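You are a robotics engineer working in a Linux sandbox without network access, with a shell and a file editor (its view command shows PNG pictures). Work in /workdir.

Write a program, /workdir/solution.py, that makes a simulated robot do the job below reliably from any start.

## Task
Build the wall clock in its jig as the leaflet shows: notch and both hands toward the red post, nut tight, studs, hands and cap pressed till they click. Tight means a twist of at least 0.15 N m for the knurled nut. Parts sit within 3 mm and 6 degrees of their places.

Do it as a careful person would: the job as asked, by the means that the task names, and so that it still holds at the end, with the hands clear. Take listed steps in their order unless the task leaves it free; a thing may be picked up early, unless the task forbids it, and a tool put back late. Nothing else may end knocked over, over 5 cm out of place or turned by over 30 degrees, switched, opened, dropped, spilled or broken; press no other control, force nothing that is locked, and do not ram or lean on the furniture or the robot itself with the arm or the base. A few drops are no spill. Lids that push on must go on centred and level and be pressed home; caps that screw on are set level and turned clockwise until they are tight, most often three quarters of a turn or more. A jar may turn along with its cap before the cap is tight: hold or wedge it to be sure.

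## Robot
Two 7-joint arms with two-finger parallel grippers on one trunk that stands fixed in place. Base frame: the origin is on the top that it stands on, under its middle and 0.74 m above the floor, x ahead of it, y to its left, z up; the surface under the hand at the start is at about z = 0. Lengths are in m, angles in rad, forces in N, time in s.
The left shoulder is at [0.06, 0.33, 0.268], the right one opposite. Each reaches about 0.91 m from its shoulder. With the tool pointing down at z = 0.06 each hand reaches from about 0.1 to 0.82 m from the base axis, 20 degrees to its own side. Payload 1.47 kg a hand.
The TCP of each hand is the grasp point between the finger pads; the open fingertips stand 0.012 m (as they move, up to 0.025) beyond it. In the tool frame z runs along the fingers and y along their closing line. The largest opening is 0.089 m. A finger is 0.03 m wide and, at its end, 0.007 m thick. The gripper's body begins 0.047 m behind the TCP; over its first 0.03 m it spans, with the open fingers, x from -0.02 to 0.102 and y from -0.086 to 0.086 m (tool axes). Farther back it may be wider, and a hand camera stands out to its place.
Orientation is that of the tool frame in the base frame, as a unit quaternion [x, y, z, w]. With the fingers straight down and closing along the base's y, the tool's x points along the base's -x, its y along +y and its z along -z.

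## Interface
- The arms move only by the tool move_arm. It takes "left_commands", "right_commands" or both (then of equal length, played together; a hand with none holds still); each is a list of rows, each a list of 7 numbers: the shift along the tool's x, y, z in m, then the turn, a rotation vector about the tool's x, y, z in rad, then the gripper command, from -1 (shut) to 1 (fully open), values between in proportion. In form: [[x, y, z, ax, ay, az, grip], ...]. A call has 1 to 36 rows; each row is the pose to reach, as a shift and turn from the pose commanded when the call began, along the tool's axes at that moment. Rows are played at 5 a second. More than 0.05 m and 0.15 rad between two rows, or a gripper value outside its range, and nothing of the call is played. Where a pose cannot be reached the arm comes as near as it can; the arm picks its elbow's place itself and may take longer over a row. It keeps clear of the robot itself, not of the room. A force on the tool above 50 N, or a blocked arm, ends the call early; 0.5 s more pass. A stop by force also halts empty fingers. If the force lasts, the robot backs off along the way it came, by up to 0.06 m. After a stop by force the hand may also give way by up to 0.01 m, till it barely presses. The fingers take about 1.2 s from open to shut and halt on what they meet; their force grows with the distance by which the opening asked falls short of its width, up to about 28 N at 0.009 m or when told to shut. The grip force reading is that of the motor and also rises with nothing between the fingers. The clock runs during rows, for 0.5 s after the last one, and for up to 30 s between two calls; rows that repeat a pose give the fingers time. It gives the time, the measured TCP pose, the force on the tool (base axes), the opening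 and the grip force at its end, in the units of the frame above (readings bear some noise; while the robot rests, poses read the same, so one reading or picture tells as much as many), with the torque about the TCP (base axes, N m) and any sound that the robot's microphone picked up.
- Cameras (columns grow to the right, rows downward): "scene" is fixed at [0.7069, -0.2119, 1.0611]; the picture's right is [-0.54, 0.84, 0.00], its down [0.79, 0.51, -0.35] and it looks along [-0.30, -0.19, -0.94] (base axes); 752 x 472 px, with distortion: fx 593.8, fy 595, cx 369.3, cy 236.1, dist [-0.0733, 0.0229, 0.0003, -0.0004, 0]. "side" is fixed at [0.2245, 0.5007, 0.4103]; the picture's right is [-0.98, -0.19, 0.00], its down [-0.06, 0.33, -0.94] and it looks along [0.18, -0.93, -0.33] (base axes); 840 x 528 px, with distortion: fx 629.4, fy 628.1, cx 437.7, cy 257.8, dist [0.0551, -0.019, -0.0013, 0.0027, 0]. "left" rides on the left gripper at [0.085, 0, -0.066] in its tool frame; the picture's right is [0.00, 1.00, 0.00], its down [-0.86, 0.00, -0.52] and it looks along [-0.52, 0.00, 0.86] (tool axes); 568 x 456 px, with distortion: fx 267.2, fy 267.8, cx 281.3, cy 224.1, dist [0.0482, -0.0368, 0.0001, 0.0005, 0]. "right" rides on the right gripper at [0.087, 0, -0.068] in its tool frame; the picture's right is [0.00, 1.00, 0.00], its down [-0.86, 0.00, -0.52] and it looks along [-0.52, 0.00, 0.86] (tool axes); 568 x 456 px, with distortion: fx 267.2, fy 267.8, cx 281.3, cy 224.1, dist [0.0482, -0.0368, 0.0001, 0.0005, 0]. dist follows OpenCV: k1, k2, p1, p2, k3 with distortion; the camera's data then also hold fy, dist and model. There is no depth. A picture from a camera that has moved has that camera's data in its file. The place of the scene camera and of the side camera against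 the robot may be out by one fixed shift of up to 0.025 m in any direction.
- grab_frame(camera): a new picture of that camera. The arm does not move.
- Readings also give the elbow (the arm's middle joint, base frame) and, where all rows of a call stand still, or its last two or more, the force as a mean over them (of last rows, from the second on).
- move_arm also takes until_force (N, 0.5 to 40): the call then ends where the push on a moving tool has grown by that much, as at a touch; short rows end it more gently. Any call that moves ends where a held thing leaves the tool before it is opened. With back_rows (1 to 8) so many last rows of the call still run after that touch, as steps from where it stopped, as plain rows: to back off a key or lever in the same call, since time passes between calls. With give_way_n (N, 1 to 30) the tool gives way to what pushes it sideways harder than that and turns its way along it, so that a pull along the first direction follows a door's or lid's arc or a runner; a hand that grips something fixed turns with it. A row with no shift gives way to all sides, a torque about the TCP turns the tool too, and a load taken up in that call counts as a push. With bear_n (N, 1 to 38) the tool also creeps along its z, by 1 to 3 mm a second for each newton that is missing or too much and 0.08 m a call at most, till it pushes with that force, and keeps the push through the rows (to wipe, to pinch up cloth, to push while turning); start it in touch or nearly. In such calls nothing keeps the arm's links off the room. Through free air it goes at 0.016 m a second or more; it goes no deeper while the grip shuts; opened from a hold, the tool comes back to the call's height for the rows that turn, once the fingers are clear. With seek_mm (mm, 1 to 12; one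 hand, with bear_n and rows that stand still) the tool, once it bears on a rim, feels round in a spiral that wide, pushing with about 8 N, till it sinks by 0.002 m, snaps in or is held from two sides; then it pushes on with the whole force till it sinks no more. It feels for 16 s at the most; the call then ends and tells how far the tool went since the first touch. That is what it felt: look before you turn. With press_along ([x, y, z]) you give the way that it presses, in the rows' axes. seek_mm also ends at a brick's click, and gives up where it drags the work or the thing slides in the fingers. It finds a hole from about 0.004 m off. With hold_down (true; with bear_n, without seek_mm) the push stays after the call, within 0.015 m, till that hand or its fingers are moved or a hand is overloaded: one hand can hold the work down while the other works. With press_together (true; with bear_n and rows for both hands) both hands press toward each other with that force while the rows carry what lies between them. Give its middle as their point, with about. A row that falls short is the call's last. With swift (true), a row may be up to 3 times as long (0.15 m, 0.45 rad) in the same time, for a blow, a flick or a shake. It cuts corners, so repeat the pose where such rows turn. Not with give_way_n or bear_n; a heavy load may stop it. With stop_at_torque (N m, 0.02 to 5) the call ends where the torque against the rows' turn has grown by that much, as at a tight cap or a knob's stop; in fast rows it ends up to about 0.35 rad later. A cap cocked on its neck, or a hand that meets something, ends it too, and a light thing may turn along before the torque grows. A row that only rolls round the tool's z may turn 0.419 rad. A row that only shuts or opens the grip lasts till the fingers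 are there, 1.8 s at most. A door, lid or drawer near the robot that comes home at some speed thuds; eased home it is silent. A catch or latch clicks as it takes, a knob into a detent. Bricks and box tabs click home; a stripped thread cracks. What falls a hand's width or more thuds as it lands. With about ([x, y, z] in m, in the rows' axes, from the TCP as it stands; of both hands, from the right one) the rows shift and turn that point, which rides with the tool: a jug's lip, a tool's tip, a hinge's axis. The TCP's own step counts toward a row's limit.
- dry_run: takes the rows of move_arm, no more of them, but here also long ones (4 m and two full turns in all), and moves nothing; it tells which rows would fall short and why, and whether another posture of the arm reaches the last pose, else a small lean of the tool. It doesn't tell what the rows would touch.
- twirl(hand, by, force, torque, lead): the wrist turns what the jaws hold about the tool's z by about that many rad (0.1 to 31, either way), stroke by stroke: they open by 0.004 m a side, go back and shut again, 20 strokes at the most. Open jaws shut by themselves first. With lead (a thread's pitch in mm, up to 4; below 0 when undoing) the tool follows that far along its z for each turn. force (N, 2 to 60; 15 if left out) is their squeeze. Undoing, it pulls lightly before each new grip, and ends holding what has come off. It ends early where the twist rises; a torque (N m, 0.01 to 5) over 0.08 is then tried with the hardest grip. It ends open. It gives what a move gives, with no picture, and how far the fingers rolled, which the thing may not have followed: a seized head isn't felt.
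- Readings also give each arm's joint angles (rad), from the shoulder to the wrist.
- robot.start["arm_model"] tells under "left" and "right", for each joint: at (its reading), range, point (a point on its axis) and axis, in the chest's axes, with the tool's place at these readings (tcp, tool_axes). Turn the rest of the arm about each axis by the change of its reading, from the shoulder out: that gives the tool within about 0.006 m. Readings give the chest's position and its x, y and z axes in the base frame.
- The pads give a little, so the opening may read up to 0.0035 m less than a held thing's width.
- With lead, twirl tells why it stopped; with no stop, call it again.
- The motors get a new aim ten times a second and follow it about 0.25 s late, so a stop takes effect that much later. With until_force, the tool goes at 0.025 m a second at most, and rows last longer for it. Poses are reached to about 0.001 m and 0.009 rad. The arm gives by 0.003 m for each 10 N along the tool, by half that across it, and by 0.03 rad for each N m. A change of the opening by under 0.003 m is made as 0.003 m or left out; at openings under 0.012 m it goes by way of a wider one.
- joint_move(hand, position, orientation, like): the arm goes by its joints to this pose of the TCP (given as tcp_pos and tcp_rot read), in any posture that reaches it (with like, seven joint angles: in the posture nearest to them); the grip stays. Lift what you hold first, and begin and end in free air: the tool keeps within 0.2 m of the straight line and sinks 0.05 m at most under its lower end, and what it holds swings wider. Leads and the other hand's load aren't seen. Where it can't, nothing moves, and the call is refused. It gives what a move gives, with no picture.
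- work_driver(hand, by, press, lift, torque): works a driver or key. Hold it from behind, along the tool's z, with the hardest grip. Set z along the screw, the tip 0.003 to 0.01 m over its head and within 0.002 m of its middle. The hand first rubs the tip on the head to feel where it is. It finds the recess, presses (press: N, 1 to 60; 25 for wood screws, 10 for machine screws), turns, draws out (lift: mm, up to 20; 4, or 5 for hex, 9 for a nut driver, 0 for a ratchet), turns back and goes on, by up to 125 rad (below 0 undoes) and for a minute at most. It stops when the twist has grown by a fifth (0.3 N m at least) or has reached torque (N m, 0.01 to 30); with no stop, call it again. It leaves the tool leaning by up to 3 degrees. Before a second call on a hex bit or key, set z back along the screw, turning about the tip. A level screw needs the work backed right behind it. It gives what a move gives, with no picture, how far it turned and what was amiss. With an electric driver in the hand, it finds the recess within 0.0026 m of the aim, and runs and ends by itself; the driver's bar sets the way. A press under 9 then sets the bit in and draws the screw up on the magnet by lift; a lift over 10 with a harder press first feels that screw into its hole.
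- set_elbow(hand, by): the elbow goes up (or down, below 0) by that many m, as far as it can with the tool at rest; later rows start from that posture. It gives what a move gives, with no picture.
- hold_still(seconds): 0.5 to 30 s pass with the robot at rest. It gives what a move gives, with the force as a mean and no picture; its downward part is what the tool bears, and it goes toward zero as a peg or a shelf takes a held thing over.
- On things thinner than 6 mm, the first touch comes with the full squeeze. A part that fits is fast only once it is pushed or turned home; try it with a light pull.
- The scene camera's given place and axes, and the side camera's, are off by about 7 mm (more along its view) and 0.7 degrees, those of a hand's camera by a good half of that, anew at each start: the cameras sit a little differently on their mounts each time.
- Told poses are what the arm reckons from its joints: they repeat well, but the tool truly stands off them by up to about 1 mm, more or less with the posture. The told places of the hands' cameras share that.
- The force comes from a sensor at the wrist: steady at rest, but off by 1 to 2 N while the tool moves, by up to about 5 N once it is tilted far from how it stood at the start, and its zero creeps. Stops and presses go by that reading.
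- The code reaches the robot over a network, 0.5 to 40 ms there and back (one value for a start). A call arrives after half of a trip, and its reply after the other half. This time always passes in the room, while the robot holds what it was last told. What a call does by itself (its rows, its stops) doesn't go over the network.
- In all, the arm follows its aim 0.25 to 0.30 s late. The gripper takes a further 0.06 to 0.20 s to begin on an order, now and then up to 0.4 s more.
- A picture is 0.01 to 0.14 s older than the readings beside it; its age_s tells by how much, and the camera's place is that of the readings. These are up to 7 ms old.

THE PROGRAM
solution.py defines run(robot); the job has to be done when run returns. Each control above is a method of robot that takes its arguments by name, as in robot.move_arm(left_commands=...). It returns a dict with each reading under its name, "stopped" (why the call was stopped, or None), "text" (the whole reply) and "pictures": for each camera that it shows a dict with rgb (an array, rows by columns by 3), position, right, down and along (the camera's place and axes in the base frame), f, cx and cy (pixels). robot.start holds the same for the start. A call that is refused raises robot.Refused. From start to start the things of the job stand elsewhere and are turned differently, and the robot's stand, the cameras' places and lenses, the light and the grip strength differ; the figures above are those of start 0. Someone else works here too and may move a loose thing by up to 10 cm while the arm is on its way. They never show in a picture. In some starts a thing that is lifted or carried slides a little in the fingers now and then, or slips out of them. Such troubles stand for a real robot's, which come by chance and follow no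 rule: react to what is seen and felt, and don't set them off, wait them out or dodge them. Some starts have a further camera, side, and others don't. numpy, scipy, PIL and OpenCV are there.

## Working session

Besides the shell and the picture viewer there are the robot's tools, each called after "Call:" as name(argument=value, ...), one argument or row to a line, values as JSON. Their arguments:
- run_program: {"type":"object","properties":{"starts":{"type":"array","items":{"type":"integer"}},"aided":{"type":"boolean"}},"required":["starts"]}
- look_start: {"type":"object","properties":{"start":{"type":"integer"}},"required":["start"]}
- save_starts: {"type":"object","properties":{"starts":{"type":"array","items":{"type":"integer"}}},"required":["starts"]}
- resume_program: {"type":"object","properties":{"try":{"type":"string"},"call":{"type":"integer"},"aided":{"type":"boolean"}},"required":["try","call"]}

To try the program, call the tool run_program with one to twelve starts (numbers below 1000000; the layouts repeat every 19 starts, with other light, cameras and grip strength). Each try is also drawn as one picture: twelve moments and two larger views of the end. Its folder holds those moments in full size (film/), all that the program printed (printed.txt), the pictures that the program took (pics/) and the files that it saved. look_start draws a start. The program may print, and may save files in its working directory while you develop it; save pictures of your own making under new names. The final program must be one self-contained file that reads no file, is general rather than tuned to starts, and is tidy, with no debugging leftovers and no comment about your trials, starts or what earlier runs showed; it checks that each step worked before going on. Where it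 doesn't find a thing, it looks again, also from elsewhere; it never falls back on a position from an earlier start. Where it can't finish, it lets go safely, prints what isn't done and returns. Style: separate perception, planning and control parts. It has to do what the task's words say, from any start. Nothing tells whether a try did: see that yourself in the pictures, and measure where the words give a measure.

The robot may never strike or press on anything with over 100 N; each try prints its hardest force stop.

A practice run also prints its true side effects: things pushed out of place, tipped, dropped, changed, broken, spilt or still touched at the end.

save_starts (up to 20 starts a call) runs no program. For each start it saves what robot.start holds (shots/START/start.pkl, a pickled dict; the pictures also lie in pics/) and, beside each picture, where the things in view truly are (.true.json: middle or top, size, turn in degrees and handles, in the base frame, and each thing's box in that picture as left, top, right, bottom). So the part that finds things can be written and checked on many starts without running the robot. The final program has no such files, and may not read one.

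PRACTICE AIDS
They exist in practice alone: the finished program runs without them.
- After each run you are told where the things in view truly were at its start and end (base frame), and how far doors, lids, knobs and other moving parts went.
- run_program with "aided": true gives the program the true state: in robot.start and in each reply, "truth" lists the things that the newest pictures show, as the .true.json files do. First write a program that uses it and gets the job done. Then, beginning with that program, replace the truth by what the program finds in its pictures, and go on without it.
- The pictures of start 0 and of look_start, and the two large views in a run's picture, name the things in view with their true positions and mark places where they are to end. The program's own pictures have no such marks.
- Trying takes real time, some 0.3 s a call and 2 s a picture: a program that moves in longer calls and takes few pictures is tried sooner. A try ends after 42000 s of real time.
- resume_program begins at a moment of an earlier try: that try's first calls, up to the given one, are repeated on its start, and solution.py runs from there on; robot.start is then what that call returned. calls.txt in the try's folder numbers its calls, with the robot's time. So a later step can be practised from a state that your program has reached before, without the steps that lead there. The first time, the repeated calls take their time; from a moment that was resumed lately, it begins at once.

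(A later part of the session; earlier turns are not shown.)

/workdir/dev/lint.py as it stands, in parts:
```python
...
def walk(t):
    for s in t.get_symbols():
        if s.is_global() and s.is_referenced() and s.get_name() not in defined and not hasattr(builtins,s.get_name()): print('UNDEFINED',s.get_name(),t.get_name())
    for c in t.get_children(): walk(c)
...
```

```bash
cd /workdir; grep -n -m1 -A22 "Traceback" runs/072_start283/log.txt | cut -c1-200; head -40 runs/072_start283/log.txt | cut -c1-200
```

```text
54:[51 69 66] TROUBLE too many indices for array: array is 1-dimensional, but 2 were indexed Traceback (most recent call last):
55-  File "solution.py", line 3541, in persist
56-    step()
57-    ~~~~^^
58-  File "solution.py", line 2966, in get_bearings
59-    self.scout.take_stock(self.scout.calibrate())
60-    ~~~~~~~~~~~~~~~~~~~~~^^^^^^^^^^^^^^^^^^^^^^^^
61-  File "solution.py", line 2667, in take_stock
62-    self.enter_items(views, bench.surface(0.002))
63-    ~~~~~~~~~~~~~~~~^^^^^^^^^^^^^^^^^^^^^^^^^^^^^
64-  File "solution.py", line 2688, in enter_items
65-    items = find_items(views, grid, self.rig.screens(), self.missing, self.bench.loose)
66-  File "solution.py", line 1317, in find_items
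67-    fits = [(*locate_body(nearest, body, spot, spot[2] - height, solids), body) for body in bodies]
68-              ~~~~~~~~~~~^^^^^^^^^^^^^^^^^^^^^^^^^^^^^^^^^^^^^^^^^^^^^^^
69-  File "solution.py", line 902, in locate_body
70-    patches = [Patch(view, body, place(pose, body.middle), solids) for view in views]
71-               ~~~~~^^^^^^^^^^^^^^^^^^^^^^^^^^^^^^^^^^^^^^^^^^^^^^
72-  File "solution.py", line 1197, in __init__
73-    middle, everywhere = place(guess, part.middle), np.ones(view.image.shape[:2], bool)
74-                         ~~~~~^^^^^^^^^^^^^^^^^^^^
75-  File "solution.py", line 68, in place
76-    return np.asarray(points, float) @ pose[:3, :3].T + pose[:3, 3]
[0 0 0] STEP 0 finding the jig and the parts
[0 0 2] jig 1.0662654340499231 [ 0.42 -0.39] -130.0
[1 2 4]     joint_move  p [466.4 229.1 460. ]  F [ 0.1 -0.1  0.7] w 88.8 
[2 4 5]     joint_move  p [256.7 402.2 550.5]  F [0.4 0.3 0. ] w 88.8 
[3 6 6]     move_arm  p [ 426.  -478.6  286.5]  F [ 0.1 -0.2 -0.3] w 29.6 
[4 8 7]     joint_move  p [ 442.7 -391.8  266.5]  F [ 0.2 -0.2  0. ] w 29.6 
[5 9 8]     hold_still {'seconds': 0.5} p [ 442.5 -391.5  266.3]  F [ 0.2 -0.3 -0.2] w 29.6 
[7 10 10]     joint_move  p [ 436.7 -442.3  183.1]  F [ 0.1  0.2 -0.3] w 29.6 
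[8 11 10]     hold_still {'seconds': 0.5} p [ 436.8 -441.9  183. ]  F [ 0.   0.3 -0.2] w 29.6 
[10 13 12]     joint_move  p [ 429.6 -363.   179.4]  F [ 0.  -0.1 -0.3] w 29.6 
[11 14 12]     hold_still {'seconds': 0.5} p [ 429.5 -363.3  179.2]  F [ 0.1 -0.1 -0.3] w 29.6 
[13 17 14]     joint_move  p [ 440.  -412.3  182.8]  F [ 0.1 -0.1 -0.3] w 29.6 
[14 18 15]     hold_still {'seconds': 0.5} p [ 439.9 -412.1  182.9]  F [ 0.1  0.1 -0.4] w 29.6 
[16 21 17]     joint_move  p [ 469.1 -408.6  178.6]  F [-0.2  0.4  0. ] w 29.6 
[17 22 17]     hold_still {'seconds': 0.5} p [ 469.  -408.5  178.7]  F [ 0.   0.4 -0.1] w 29.6 
[18 22 22] calib [0.55 2.56 5.79] [ 0.1281 -0.3677 -0.357 ] [ 428.08 -392.28    0.  ] -135.00086519306456 0.914746087652526
[19 28 28]     joint_move  p [ 613.2 -250.7  324.7]  F [-0.5  0.3 -0.4] w 29.6 
[20 30 29]     joint_move  p [418.4  51.7 328. ]  F [-0.2  0.5  0.1] w 29.6 
[21 32 30]     joint_move  p [163.3 -52.1 215.1]  F [ 0.1 -0.1 -0.3] w 29.6 
[22 33 31]     hold_still {'seconds': 0.5} p [163.5 -51.8 215.2]  F [ 0.1 -0.1 -0.2] w 29.6 
[23 33 32] survey 0.25 0.288716814159292 0.41150442477876104
[24 34 33]     joint_move  p [483.7  63.2 394.3]  F [0.7 0.8 0.8] w 29.6 
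[25 36 34]     joint_move  p [ 742.8 -286.   399.7]  F [-0.5  0.4 -0.5] w 29.6 
[26 38 35]     joint_move  p [ 650.1 -521.1  215.6]  F [-0.3  0.1 -0.2] w 29.6 
[27 39 35]     hold_still {'seconds': 0.5} p [ 650.1 -521.   215.6]  F [-0.3  0.  -0.3] w 29.6 
[28 39 36] survey 0.14491150442477876 0.17256637168141592 0.4557522123893805
[29 41 37]     joint_move  p [ 558.4 -189.5  239.5]  F [-0.1  0.1 -0.3] w 29.6 
[30 43 38]     joint_move  p [328.3 -28.8 215.7]  F [-0.1  0.1 -0.1] w 29.6 
[31 44 39]     hold_still {'seconds': 0.5} p [328.2 -28.8 215.6]  F [-0.2  0.  -0.2] w 29.6 
[32 44 40] survey 0.11371681415929204 0.12168141592920353 0.3495575221238938
[33 46 41]     joint_move  p [ 545.8 -241.8  232.1] OFF [ 2.54 -0.73 -0.09] 0.003 F [ 0.2  0.1 -0.1] w 29.6 
[34 48 42]     joint_move  p [ 565.3 -604.4  215.6]  F [-0.1  0.  -0.4] w 29.6 
[35 49 42]     hold_still {'seconds': 0.5} p [ 565.3 -604.5  215.6]  F [-0.1 -0.1 -0.3] w 29.6 
[36 49 43] survey 0.059955752212389385 0.0918141592920354 0.30420353982300885
[37 52 45]     joint_move  p [ 691.5 -422.8  337.3]  F [-0.1  0.  -0.4] w 29.6 
[38 53 45]     joint_move  p [603.1 -78.1 394.2]  F [-0.1  0.1 -1.1] w 29.6 
[39 55 47]     joint_move  p [291.6  66.1 300.4]  F [ 0.   0.2 -0.1] w 29.6 
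[40 57 48]     joint_move  p [  91.1 -116.3  215.7]  F [ 0.5  0.5 -0.1] w 29.6 
[41 58 48]     hold_still {'seconds': 0.5} p [  91.2 -115.9  215.7]  F [ 0.1  0.2 -0.2] w 29.6 
[42 58 49] survey 0.060619469026548675 0.07190265486725664 0.22234513274336284
```

```bash
cd /workdir && cat src/47_scout.py
```

```text
class Scout:
    """Takes the hand camera where it is needed to find and measure things, and enters them on the bench's map."""

    def __init__(self, rig):
        self.rig, self.bench = rig, rig.bench
        self.missing = [STUD_BODY] * 4 + [NUT_BODY, CAP_BODY]  # loose parts that have yet to be found
        self.scene_mount, self.scene_quality = None, 0.45
        self.scene_error = None  # x, y and yaw by which the fixed camera sees the held face off its place

    def calibrate(self):
        """Measures the jig and, with it, how the hand camera sits on its mount. Gives the views that it took."""
        rig, bench, views = self.rig, self.bench, []
        overview = rig.look_at(place(bench.jig, (0.02, 0, 0.11)), 0.24, elevations=(1.4, 1.2))
        if overview is not None:
            turns = np.radians(np.arange(-15, 16, 1.5))
            bench.jig = search([overview], JIG_MARKS, (-0.07, -0.07), (0.07, 0.07), turns, bench.jig, 0.003)[0][1]
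        first = yaw_of(rig.arm.pose)
        for quarter in range(4):
            azimuths = first + quarter * np.pi / 2 + np.array([0.0, -0.3, 0.3])
            aside = (0.045 - 0.03 * quarter) * heading(azimuths[0] + np.pi / 2)
            target = place(bench.jig, (0.012, 0.012, 0.068)) + aside
            views.append(rig.look_at(target, 0.19, azimuths, (1.3, 1.05) if quarter % 2 else (0.95, 1.2)))
        views = [view for view in views if view is not None]
        if len(views) >= 3:
            guess = best_turn(views, jig_outline(), bench.jig, np.radians(np.arange(-21, 22, 3)), 27, jig_solids)
            if self.adopt_calibration(*calibrate(views, guess)):
                return views
        raise Trouble("the jig could not be measured")

    def adopt_calibration(self, mount, jig, support):
        log('calib', mm(mount[:3, 3]), np.degrees(turn_of(mount)), mm(jig[:3, 3]), np.degrees(yaw_of(jig)), support)  #DBG
        if support > 0.7:
            self.rig.mount, self.bench.jig, self.bench.shaft = mount, jig, jig
        return support > 0.7

    def survey(self, views=(), low=Bench.AREA_LOW, high=Bench.AREA_HIGH, sweep=0):
        """Adds views from above until the open spots of a part of the work area have been seen twice.

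        Each later sweep looks from other sides and from lower down."""
        bench, rig, views = self.bench, self.rig, list(views)
        solids = rig.screens() + ([leaflet_solid(bench.jig @ flat_pose(0.25, 0))] if bench.leaflet is None else [])
        spots = bench.surface(0.025, low, high, sweep == 2).reshape(-1, 3) + 0.012 * Z
        spots = spots[distance_to(solids, spots) > 0.005]
        targets = [np.linspace(start + 0.13, end - 0.13, int((end - start) / 0.18) + 1) for start, end in zip(low, high)]
        poses = [viewpoint(place(bench.jig, target), 0.3 - 0.04 * min(sweep, 1), azimuth + 0.4 * sweep, (1.4, 1.05, 0.8)[sweep % 3])
                 for azimuth in np.arange(6) * np.pi / 3 for target in lattice(*targets, 0.0)]
        poses = [pose for pose, cost in zip(poses, rig.rate([[pose] for pose in poses], 0.015)[0]) if cost < 1.8]

        def covered(view):
            return view.sees(spots, solids, 0.004) & (np.linalg.norm(spots - view.eye, axis=1) < 0.42)

        example = views[0] if views else rig.view()
        covers = [covered(example.moved_to(pose)) for pose in poses]
        seen = sum(covered(view) * 1 for view in views) + np.zeros(len(spots))
        for _ in range(10):
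            gains = np.array([np.mean(cover * np.select([seen == 0, seen == 1], [1.0, 0.4])) for cover in covers])
            if gains.max(initial=0) < 0.02:
                break
            picks = np.argsort(-gains)[:8]
            index = rig.go([[poses[pick]] for pick in picks], 0.015, -4 * gains[picks] / gains.max(), roam=len(views) < 2)
            if index is not None:
                views.append(rig.view())
                seen += covers[picks[index]]
                log('survey', gains[picks[index]], np.mean(seen == 0), np.mean(seen == 1))  #DBG
            for pick in sorted(picks if index is None else picks[[index]], reverse=True):
                del poses[pick], covers[pick]
        return views

    def take_stock(self, views):
        """Finds the leaflet, the parts board, the face and the loose parts."""
        bench = self.bench
        for sweep in range(3):
            views = self.survey(views if sweep == 0 else (), sweep=sweep)
            if sweep == 0 and not self.adopt_calibration(*calibrate(views, bench.jig, (4, 0))):
                views = [view.remounted(self.rig.mount) for view in views]
            if bench.leaflet is None:
                leaflet, support = find_leaflet(views, bench.jig, jig_solids(bench.jig))
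                log('leaflet', mm(place(inverse(bench.jig), leaflet[:3, 3])), support)  #DBG
                bench.leaflet = leaflet if support > 0.3 else None
            if bench.board is None:
                self.enter_board(views)
            if bench.face is None:
                self.enter_face(views)
            if bench.board is not None and bench.face is not None:
                self.enter_items(views, bench.surface(0.002))
                if not self.missing or sweep > 0:
                    return
        raise Trouble("the parts board or the clock face was not found")

    def enter_board(self, views, low=Bench.AREA_LOW, high=Bench.AREA_HIGH):
        bench = self.bench
        board, support = find_board(views, bench.jig, low, high, jig_solids(bench.jig), bench.waiting or BOARD_PARTS, bench.board)
        log('board', mm(place(inverse(bench.jig), board[:3, 3])), np.degrees(yaw_of(inverse(bench.jig) @ board)), support)  #DBG
        if support > 0.45:
            bench.place_board(board)

    def enter_face(self, views):
        bench = self.bench
        face, support = find_face(views, bench.jig, Bench.AREA_LOW, Bench.AREA_HIGH, jig_solids(bench.jig))
        log('face', mm(place(inverse(bench.jig), face[:3, 3])), np.degrees(yaw_of(inverse(bench.jig) @ face)), support)  #DBG
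        if support > 0.55:
            bench.face = face
            bench.stand = face[:2, 3] if bench.stand is None else bench.stand

    def enter_items(self, views, grid):
        items = find_items(views, grid, self.rig.screens(), self.missing, self.bench.loose)
        for item in items:
            self.bench.loose.append(item)
            self.missing.remove(item.body)
        log('missing', [body.name for body in self.missing])  #DBG
        return items

    def enter_part(self, views, grid, part, by_outline):
        """Looks closely where the views may show a flat part, and enters it if it is there."""
        bench = self.bench
        solids = self.rig.screens(bench.board) + [item.ball for item in bench.loose]
        for guess in match_part(views, grid, solids, part, by_outline)[:3]:
            middle = place(guess, part.middle)
            views = self.rig.look_twice(middle, 0.17, (1.25, 1.05))
            corner = place(inverse(bench.jig), middle)[:2] - 0.06
            patch = bench.surface(0.0015 if by_outline else 0.001, corner, corner + 0.12, middle[2] < POST_TOP)
            closer = match_part(views, patch, solids, part, by_outline)
            if len(views) < 2 or not closer:
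                continue
            pose, support = locate_part(views, closer[0], self.rig.screens(), part)
            if any(bench.face_hides(pose[:3, 3], view) for view in views):
                views += self.rig.look_twice(pose[:3, 3] * (1, 1, 0) + middle[2] * Z, 0.17, (1.05, 0.85))
                pose, support = locate_part(views, closer[0], self.rig.screens(), part)
            log('stray', part.name, mm(place(inverse(bench.jig), pose[:3, 3])), pose[:3, 2], support, mm(bench.gap_under(part, pose)))  #DBG
            _tell(self.rig, part, pose)  #DBG
            if support > 0.6 and abs(bench.gap_under(part, pose)) < 0.004:
                bench.waiting[part] = bench.resting(part, pose)
                return

    def look_for(self, thing, near=None):
        """Searches for a loose or a flat part, first round the point where it was last seen and then everywhere."""
        areas = [(Bench.AREA_LOW, Bench.AREA_HIGH, sweep) for sweep in range(3)] + [(*strip, 0) for strip in Bench.OUTSKIRTS]
        if near is not None:
            middle = place(inverse(self.bench.jig), near)[:2]
            areas = [(middle - 0.135, middle + 0.135, sweep) for sweep in range(3)] + areas
        count = self.missing.count(thing)
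        for low, high, sweep in areas:
            views, grid = self.survey((), low, high, sweep), self.bench.surface(0.002, low, high, sweep == 2)
            if isinstance(thing, Body):
                for item in self.enter_items(views, grid):
                    self.confirm(item)
            else:
                self.enter_part(views, grid, thing, by_outline=sweep != 1 and thing not in (HOUR, MINUTE))
            if self.missing.count(thing) < count or thing in self.bench.waiting:
                return
        raise Trouble(f"a {thing.name} was not found")

    def track(self, part):
        """Finds a flat part that is not where it was: the whole board may have been moved, or the part alone."""
        bench = self.bench
        last, middle = bench.waiting[part][:3, 3], place(inverse(bench.jig), bench.board[:3, 3])[:2]
        self.enter_board(self.survey((), middle - 0.19, middle + 0.19), middle - 0.12, middle + 0.12)
        if np.linalg.norm(bench.waiting[part][:3, 3] - last) < 0.003:
            del bench.waiting[part]
            self.look_for(part, last)

    def confirm(self, item):
        """Measures a loose part from close by and tells whether it is there; if not, it counts as missing."""
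        views = self.rig.look_twice(item.centre, 0.15, (1.1, 1.35, 0.8))
        if not views:
            return True
        level, solids = self.bench.level_under(item), self.rig.screens() + self.bench.neighbours(item)
        pose, mismatch = locate_body(views, item.body, item.centre, level, solids, item.pose)
        if item.body is CAP_BODY and abs(pose[2, 2]) < 0.7:  # its hole shows only from the end
            azimuths = np.arctan2(pose[1, 2], pose[0, 2]) + np.add.outer((0, np.pi), (0, -0.3, 0.3)).ravel()
            views += filter(None, [self.rig.look_at(item.centre, 0.15, azimuths, (0.8,))])
            pose, mismatch = locate_cap(views, item.centre, level, solids)
        log('inspect', item.body.name, len(views), mm(place(pose, item.body.middle) - item.centre), pose[:3, 2], mismatch)  #DBG
        _tell(self.rig, item.body, pose)  #DBG
        if mismatch < MISMATCH_LIMIT:
            item.pose = pose
        else:
            self.bench.loose.remove(item)
            self.missing.append(item.body)
        return mismatch < MISMATCH_LIMIT

    def measure_face(self):
        """Measures the face on its stand from close by; if it is not where it was, searches for it."""
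        bench = self.bench
        for sweep in range(3):
            views = self.rig.look_twice(bench.face[:3, 3] + 0.006 * Z, 0.21, (1.3, 1.1))
            solids = self.rig.screens(bench.face)
            disc, _ = best_fit(views, disc_outline(), [bench.face], (0.01, 0.01, 0.001, 1e-6, 1e-6, 1e-6), solids)
            face, support = fit_face(views, turn_to_notch(views, disc, solids), solids)
            log('face', mm(place(inverse(bench.jig), face[:3, 3])), np.degrees(turn_of(inverse(bench.jig) @ face)), support)  #DBG
            _tell(self.rig, 'face', face)  #DBG
            if support > 0.6:
                bench.face = flat_pose(*face[:2, 3], yaw_of(face), face[2, 3])
                return
            self.enter_face(self.survey(sweep=sweep))
        raise Trouble("the clock face was not found on its stand")

    def measure_dial(self, views):
        """Measures the face in the jig and tells the share of its edges that was found."""
        bench = self.bench
        guess = shifted(bench.face_seat, FACE_THICKNESS * Z) if bench.dial is None else bench.dial
        load = [Ball(self.rig.load_pose[:3, 3], 0.013)] if self.rig.load else []
        solids = bench.fittings + jig_solids(bench.jig)[3:5] + load
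        dial, support = fit_face(views, guess, solids, (0.002, 0.002, 0.002, 0.005, 0.005, 0.01), 4)
        log('dial', mm(place(inverse(bench.jig), dial[:3, 3])), np.degrees(turn_of(inverse(bench.jig) @ dial)), support)  #DBG
        return dial, support

    def sees_face_seated(self):
        """Measures the face in the jig from two sides, enters it, and tells whether it lies on its seat."""
        bench, seated = self.bench, shifted(self.bench.face_seat, FACE_THICKNESS * Z)
        dial, support = self.measure_dial(self.rig.look_twice(bench.jig[:3, 3] + 0.11 * Z, 0.18, (1.3, 1.1)))
        _tell(self.rig, 'face', dial)  #DBG
        if support < 0.5:
            raise Trouble("the face was not found in the jig")
        error = inverse(seated) @ dial
        fits = np.linalg.norm(error[:3, 3]) < 0.0035 and np.linalg.norm(turn_of(error)) < 0.05
        bench.dial = flat_pose(*dial[:2, 3], yaw_of(dial), seated[2, 3]) if fits else dial
        return fits

    def sight_shaft(self, stack):
        """Measures the shaft, on which the parts stand as high as `stack`, and gives the views that it took."""
        bench = self.bench
        views = self.rig.look_twice(bench.shaft[:3, 3] + (SHAFT_TIP + 0.003) * Z, 0.135, (1.0, 1.2, 0.85))
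        if stack < SHAFT_TIP - 0.008:
            shaft, support = locate_shaft(views, bench.shaft, stack, [])
            log('shaft', mm(place(inverse(bench.jig), shaft[:3, 3])), support, len(views))  #DBG
            if support > 0.5 and len(views) == 2 and np.linalg.norm((shaft - bench.jig)[:2, 3]) < 0.003:
                bench.shaft = flat_pose(*shaft[:2, 3], yaw_of(bench.jig))
        return views

    def measure_seated(self, part):
        """How a part on the shaft lies relative to its seat, and the share of its edges that was found."""
        views, seat = self.sight_shaft(part.seat + part.height + 0.001), self.bench.seat(part)
        pose, support = locate_seated(views, seat, jig_solids(self.bench.shaft)[3:4], part)
        log('seated', part.name, mm(place(inverse(seat), pose[:3, 3])), np.degrees(turn_of(inverse(seat) @ pose)), support)  #DBG
        _tell(self.rig, part, seat)  #DBG
        return inverse(seat) @ pose, support

    def align_scene_camera(self):
        """Corrects the fixed camera's place by the jig, if it now sees the jig better than before."""
        view, jig = View(self.rig.arm.picture("scene")), self.bench.jig
        _snap(self.rig, 'scene')  #DBG
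        solids = jig_solids(jig) + self.rig.arm_solids()
        seen, support = fit_outline([view], jig_outline(), jig, solids, (0.02, 0.02, 0.015, 1e-6, 1e-6, 0.015), 24)
        quality = support * np.mean(view.sees(place(jig, ring(0.06, POST_TOP)), self.rig.arm_solids()))
        log('scene', mm((seen - jig)[:3, 3]), np.degrees(yaw_of(inverse(jig) @ seen)), support, quality)  #DBG
        if quality > self.scene_quality:
            self.scene_mount, self.scene_quality = inverse(view.told) @ jig @ inverse(seen) @ view.told, quality

    def sight_held_face(self):
        """Corrects the face's pose in the fingers if the fixed camera shows that it has slid.

        Up to 1.3 mm of what the first look shows is put down to the camera itself."""
        rig = self.rig
        if self.scene_mount is None:
            return
        rig.arm.wait(0.5)
        view, expected = View(rig.arm.picture("scene"), self.scene_mount), rig.load_pose @ make_pose(FACE_THICKNESS * Z)
        _snap(self.rig, 'heldface')  #DBG
        droop = np.array((0.0015, 0.01, 0.01)) * (1.001 - unit(view.eye - expected[:3, 3])[2] ** 2)  # shows only from aside
        face, support = fit_face([view], expected, rig.arm_solids(), (0.002, 0.002, *droop, 0.05), 6)
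        slide = np.append(place(inverse(expected), face[:3, 3])[:2], yaw_of(inverse(expected) @ face))
        log('held face', mm(slide[:2]), np.degrees(slide[2]), support, 'at', mm(place(inverse(self.bench.jig), face[:3, 3])))  #DBG
        _tell(self.rig, 'face', expected)  #DBG
        if support < 0.6:
            return
        if self.scene_error is None:
            self.scene_error = slide / max(np.linalg.norm(slide * (1, 1, FACE_RADIUS)) / 0.0013, 1)
        if np.linalg.norm((slide - self.scene_error) * (1, 1, FACE_RADIUS)) > 0.0006 + droop[0]:
            rig.load.held = rig.load.held @ flat_pose(*(slide - self.scene_error))

    def sight_held_hand(self):
        """Corrects the turn of a clock hand in the fingers, if its blade shows clearly."""
        rig, view = self.rig, self.rig.view()
        turn, cover = locate_blade(view, rig.load_pose, rig.load.thing)
        log('in hand', rig.load.thing.name, [0, 0, float(np.degrees(turn))], cover)  #DBG
        _tell(rig, rig.load.thing, rig.load_pose)  #DBG
        if cover >= BLADE_COVER:
            rig.load.held = rig.load.held @ flat_pose(0, 0, turn)

    def sees_stud(self, index):
        """Whether a stud stands in this hole; where one view leaves doubt, it looks again from another side."""
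        head, pose = Body("head", STUD_BODY.pieces[:1]), shifted(self.bench.hole(index), 0.001 * Z)
        azimuths, seen = ALL_ROUND, False
        for _ in range(3):
            view = self.rig.look_at(place(pose, head.middle), 0.14, azimuths, (1.1, 1.3))
            if view is None:
                break
            patch = Patch(view, head, place(pose, head.middle), [])
            if patch.usable:
                fitted, mismatch = fit_body([patch], head, pose, (0.0003, 0.0003, 0.0005, 0.02, 0.02))
                log('stud', index, mm((fitted - pose)[:3, 3]), mismatch)  #DBG
                _tell(self.rig, STUD_BODY, pose)  #DBG
                if mismatch < 0.15 and patch.yellowness > 0.55 and np.linalg.norm((fitted - pose)[:3, 3]) < 0.0035:
                    return True
                seen = True
            azimuths = other_sides(view, pose[:3, 3])
        return not seen
```

```bash
cd /workdir && grep -n "Patch" src/*.py | cut -c1-170; cat dev/build.py; sed -n '/^class Patch/,/^def locate_part/p' src/24_search.py
```

```text
src/22_silhouettes.py:13:class Patch:
src/22_silhouettes.py:159:        patches = [Patch(view, body, place(pose, body.middle), solids) for view in views]
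src/22_silhouettes.py:192:    patches = [patch for patch in (Patch(view, item.body, item.centre, solids) for view in views) if patch.usable]
src/24_search.py:248:class Patch:
src/24_search.py:272:    patches = [Patch(view, part, guess, solids) for view in views]
src/47_scout.py:291:            patch = Patch(view, head, place(pose, head.middle), [])
import sys, glob, re
args=sys.argv[1:]
final='final' in args
extra=[a for a in args if a.endswith('.py')]
text=''.join(open(f).read() for f in sorted(glob.glob('/workdir/src/*.py')))
for e in extra: text+='\n'+open(e).read()
if final:
    text=''.join(l for l in text.splitlines(True) if '#DBG' not in l).rstrip()+'\n'
    open('/tmp/unwrapped.py','w').write(text)
    from wrap import wrap; text=wrap(text)
open('/workdir/solution.py' if 'lib' not in args else '/workdir/dev/sol.py','w').write(text)
if not extra and not final: open('/workdir/dev/sol.py','w').write(text)
compile(text,'solution','exec')
class Patch:
    """The pixels that a view shows in the colour of a flat part, and those round them where nothing could hide it."""

    def __init__(self, view, part, guess, solids):
        middle, everywhere = place(guess, part.middle), np.ones(view.image.shape[:2], bool)
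        spine = view.project(place(guess, np.outer((-1, 3), part.middle))).astype(int).tolist()
        nearby = cv2.line(np.zeros(everywhere.shape), *spine, 1, 70)
        mask = ndimage.binary_fill_holes(nearby * part_cue(part, view.image, everywhere, 0.001) > (0.15 if part is HOUR else 0.35))
        band = ndimage.binary_dilation(mask, iterations=14)
        pixels, inside = np.argwhere(band)[::4, ::-1], mask[band][::4]
        known = inside | view.sees(view.on_level(pixels, middle[2] + 0.003), solids, growth=0.002) if band.any() else inside
        self.view, self.pixels, self.sides = view, pixels[known], 2 * inside[known] - 1
        self.corners = part.corners
        self.pieces = [slice(0, 24), slice(24, 32), slice(28, 40)][:3 if part.blade else 1]  # hub, tail and blade

    def errors(self, pose):
        """How far each pixel lies on the wrong side of the part's silhouette, or too close to its edge."""
        corners = self.view.project(place(pose, self.corners))
        outside = np.min([hull_distance(corners[piece], self.pixels) for piece in self.pieces], 0)
        return np.maximum(self.sides * outside + 0.5, 0)


def locate_by_colour(views, guess, solids, part):
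    """The pose of a flat part, whichever way it lies, and the share by which its patches of colour differ from it."""
    patches = [Patch(view, part, guess, solids) for view in views]
    areas = [(patch.sides > 0).sum() for patch in patches]
    if sorted(areas)[-2] < 20:
        return guess, 1.0

    def errors(pose):
        return np.concatenate([patch.errors(pose) for patch in patches])

    def fit(start):
        def pose_for(trial):
            return start @ turned(make_pose(0.001 * trial[:3]), part.middle, trial[3:] * (0.15, 0.05, 0.05))

        found = optimize.least_squares(lambda trial: errors(pose_for(trial - 100)), np.full(6, 100.0), loss="soft_l1", diff_step=0.002, max_nfev=14)
        return pose_for(found.x - 100)

    turns = np.array([0, np.pi] if part.blade else [0, np.pi / 2])
    starts = [guess @ turned(turned(np.eye(4), part.middle, roll * X), part.middle, turn * Z) for turn in turns
              for roll in np.arange(6) * np.pi / 3]
    pose = min(map(fit, starts), key=lambda pose: errors(pose).sum())
    return pose, (errors(pose) > 1).sum() / sum(areas)


def locate_part(views, guess, solids, part):
```

```bash
cd /workdir && sed -i 's/^class Patch:/class Blotch:/; s/patches = \[Patch(view, part, guess, solids) for view in views\]/blotches = [Blotch(view, part, guess, solids) for view in views]/; s/areas = \[(patch.sides > 0).sum() for patch in patches\]/areas = [(blotch.sides > 0).sum() for blotch in blotches]/; s/return np.concatenate(\[patch.errors(pose) for patch in patches\])/return np.concatenate([blotch.errors(pose) for blotch in blotches])/' src/24_search.py && grep -n "lotch" src/*.py | cut -c1-150
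cat >> dev/build.py <<'EOF'
import ast, collections
_t=ast.parse(''.join(l for f in sorted(glob.glob('/workdir/src/*.py')) for l in open(f) if '#DBG' not in l))
def _names(body):
    for n in body:
        if isinstance(n,(ast.FunctionDef,ast.ClassDef)): yield n.name
        elif isinstance(n,ast.Assign):
            for t in n.targets:
                for x in ast.walk(t):
                    if isinstance(x,ast.Name): yield x.id
for _b in [_t]+[n for n in _t.body if isinstance(n,ast.ClassDef)]:
    _d=[k for k,v in collections.Counter(_names(_b.body)).items() if v>1]
    if _d: print('DUPLICATE NAMES',_d)
EOF
python3 dev/build.py; rm -rf runs/072_start28[4-9] runs/072_start29*; python3 -m pyflakes solution.py 2>&1 | head; cat dev/lint.py | head -60
```

```text
src/24_search.py:248:class Blotch:
src/24_search.py:272:    blotches = [Blotch(view, part, guess, solids) for view in views]
src/24_search.py:273:    areas = [(blotch.sides > 0).sum() for blotch in blotches]
src/24_search.py:278:        return np.concatenate([blotch.errors(pose) for blotch in blotches])
python3.13: No module named pyflakes
import ast, builtins, symtable, sys, re, collections
text=open(sys.argv[1]).read(); tree=ast.parse(text)
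top=symtable.symtable(text,'s','exec')
defined={s.get_name() for s in top.get_symbols() if s.is_assigned() or s.is_imported() or s.is_namespace()}
def walk(t):
    for s in t.get_symbols():
        if s.is_global() and s.is_referenced() and s.get_name() not in defined and not hasattr(builtins,s.get_name()): print('UNDEFINED',s.get_name(),t.get_name())
    for c in t.get_children(): walk(c)
walk(top)
loads=collections.Counter(n.id for n in ast.walk(tree) if isinstance(n,ast.Name) and isinstance(n.ctx,ast.Load))
attrs=collections.Counter(n.attr for n in ast.walk(tree) if isinstance(n,ast.Attribute) and isinstance(n.ctx,ast.Load))
for n in sorted(defined):
    if not loads[n] and n!='run': print('UNUSED global',n)
for c in ast.walk(tree):
    if isinstance(c,ast.ClassDef):
        for f in c.body:
            if isinstance(f,ast.FunctionDef) and not f.name.startswith('__') and not attrs[f.name]: print('UNUSED method',c.name,f.name)
    if isinstance(c,ast.Attribute) and isinstance(c.ctx,ast.Store) and not attrs[c.attr]: print('UNUSED attr',c.attr,c.lineno)
    if isinstance(c,ast.FunctionDef):
        l={n.id for n in ast.walk(c) if isinstance(n,ast.Name) and isinstance(n.ctx,ast.Load)}
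        for n in ast.walk(c):
            if isinstance(n,ast.Name) and isinstance(n.ctx,ast.Store) and n.id not in l and n.id!='_': print('UNUSED local',c.name,n.id,n.lineno)
            if isinstance(n,ast.ExceptHandler) and n.name and n.name not in l: print('UNUSED exc',c.name,n.name)
        for a in c.args.args:
            if a.arg not in l and a.arg not in('self','cls'): print('UNUSED arg',c.name,a.arg)
for i,l in enumerate(text.split('\n'),1):
    if re.search(r'\b(trials?|starts?|earlier run|runs? showed|debug|TODO|open\(|pickle|truth|aided)\b',l,re.I) and ('#' in l or '"' in l): print('WORD',i,l.strip())
    if l!=l.rstrip(): print('WS',i)
if '\n\n\n\n' in text: print('blank lines')
```

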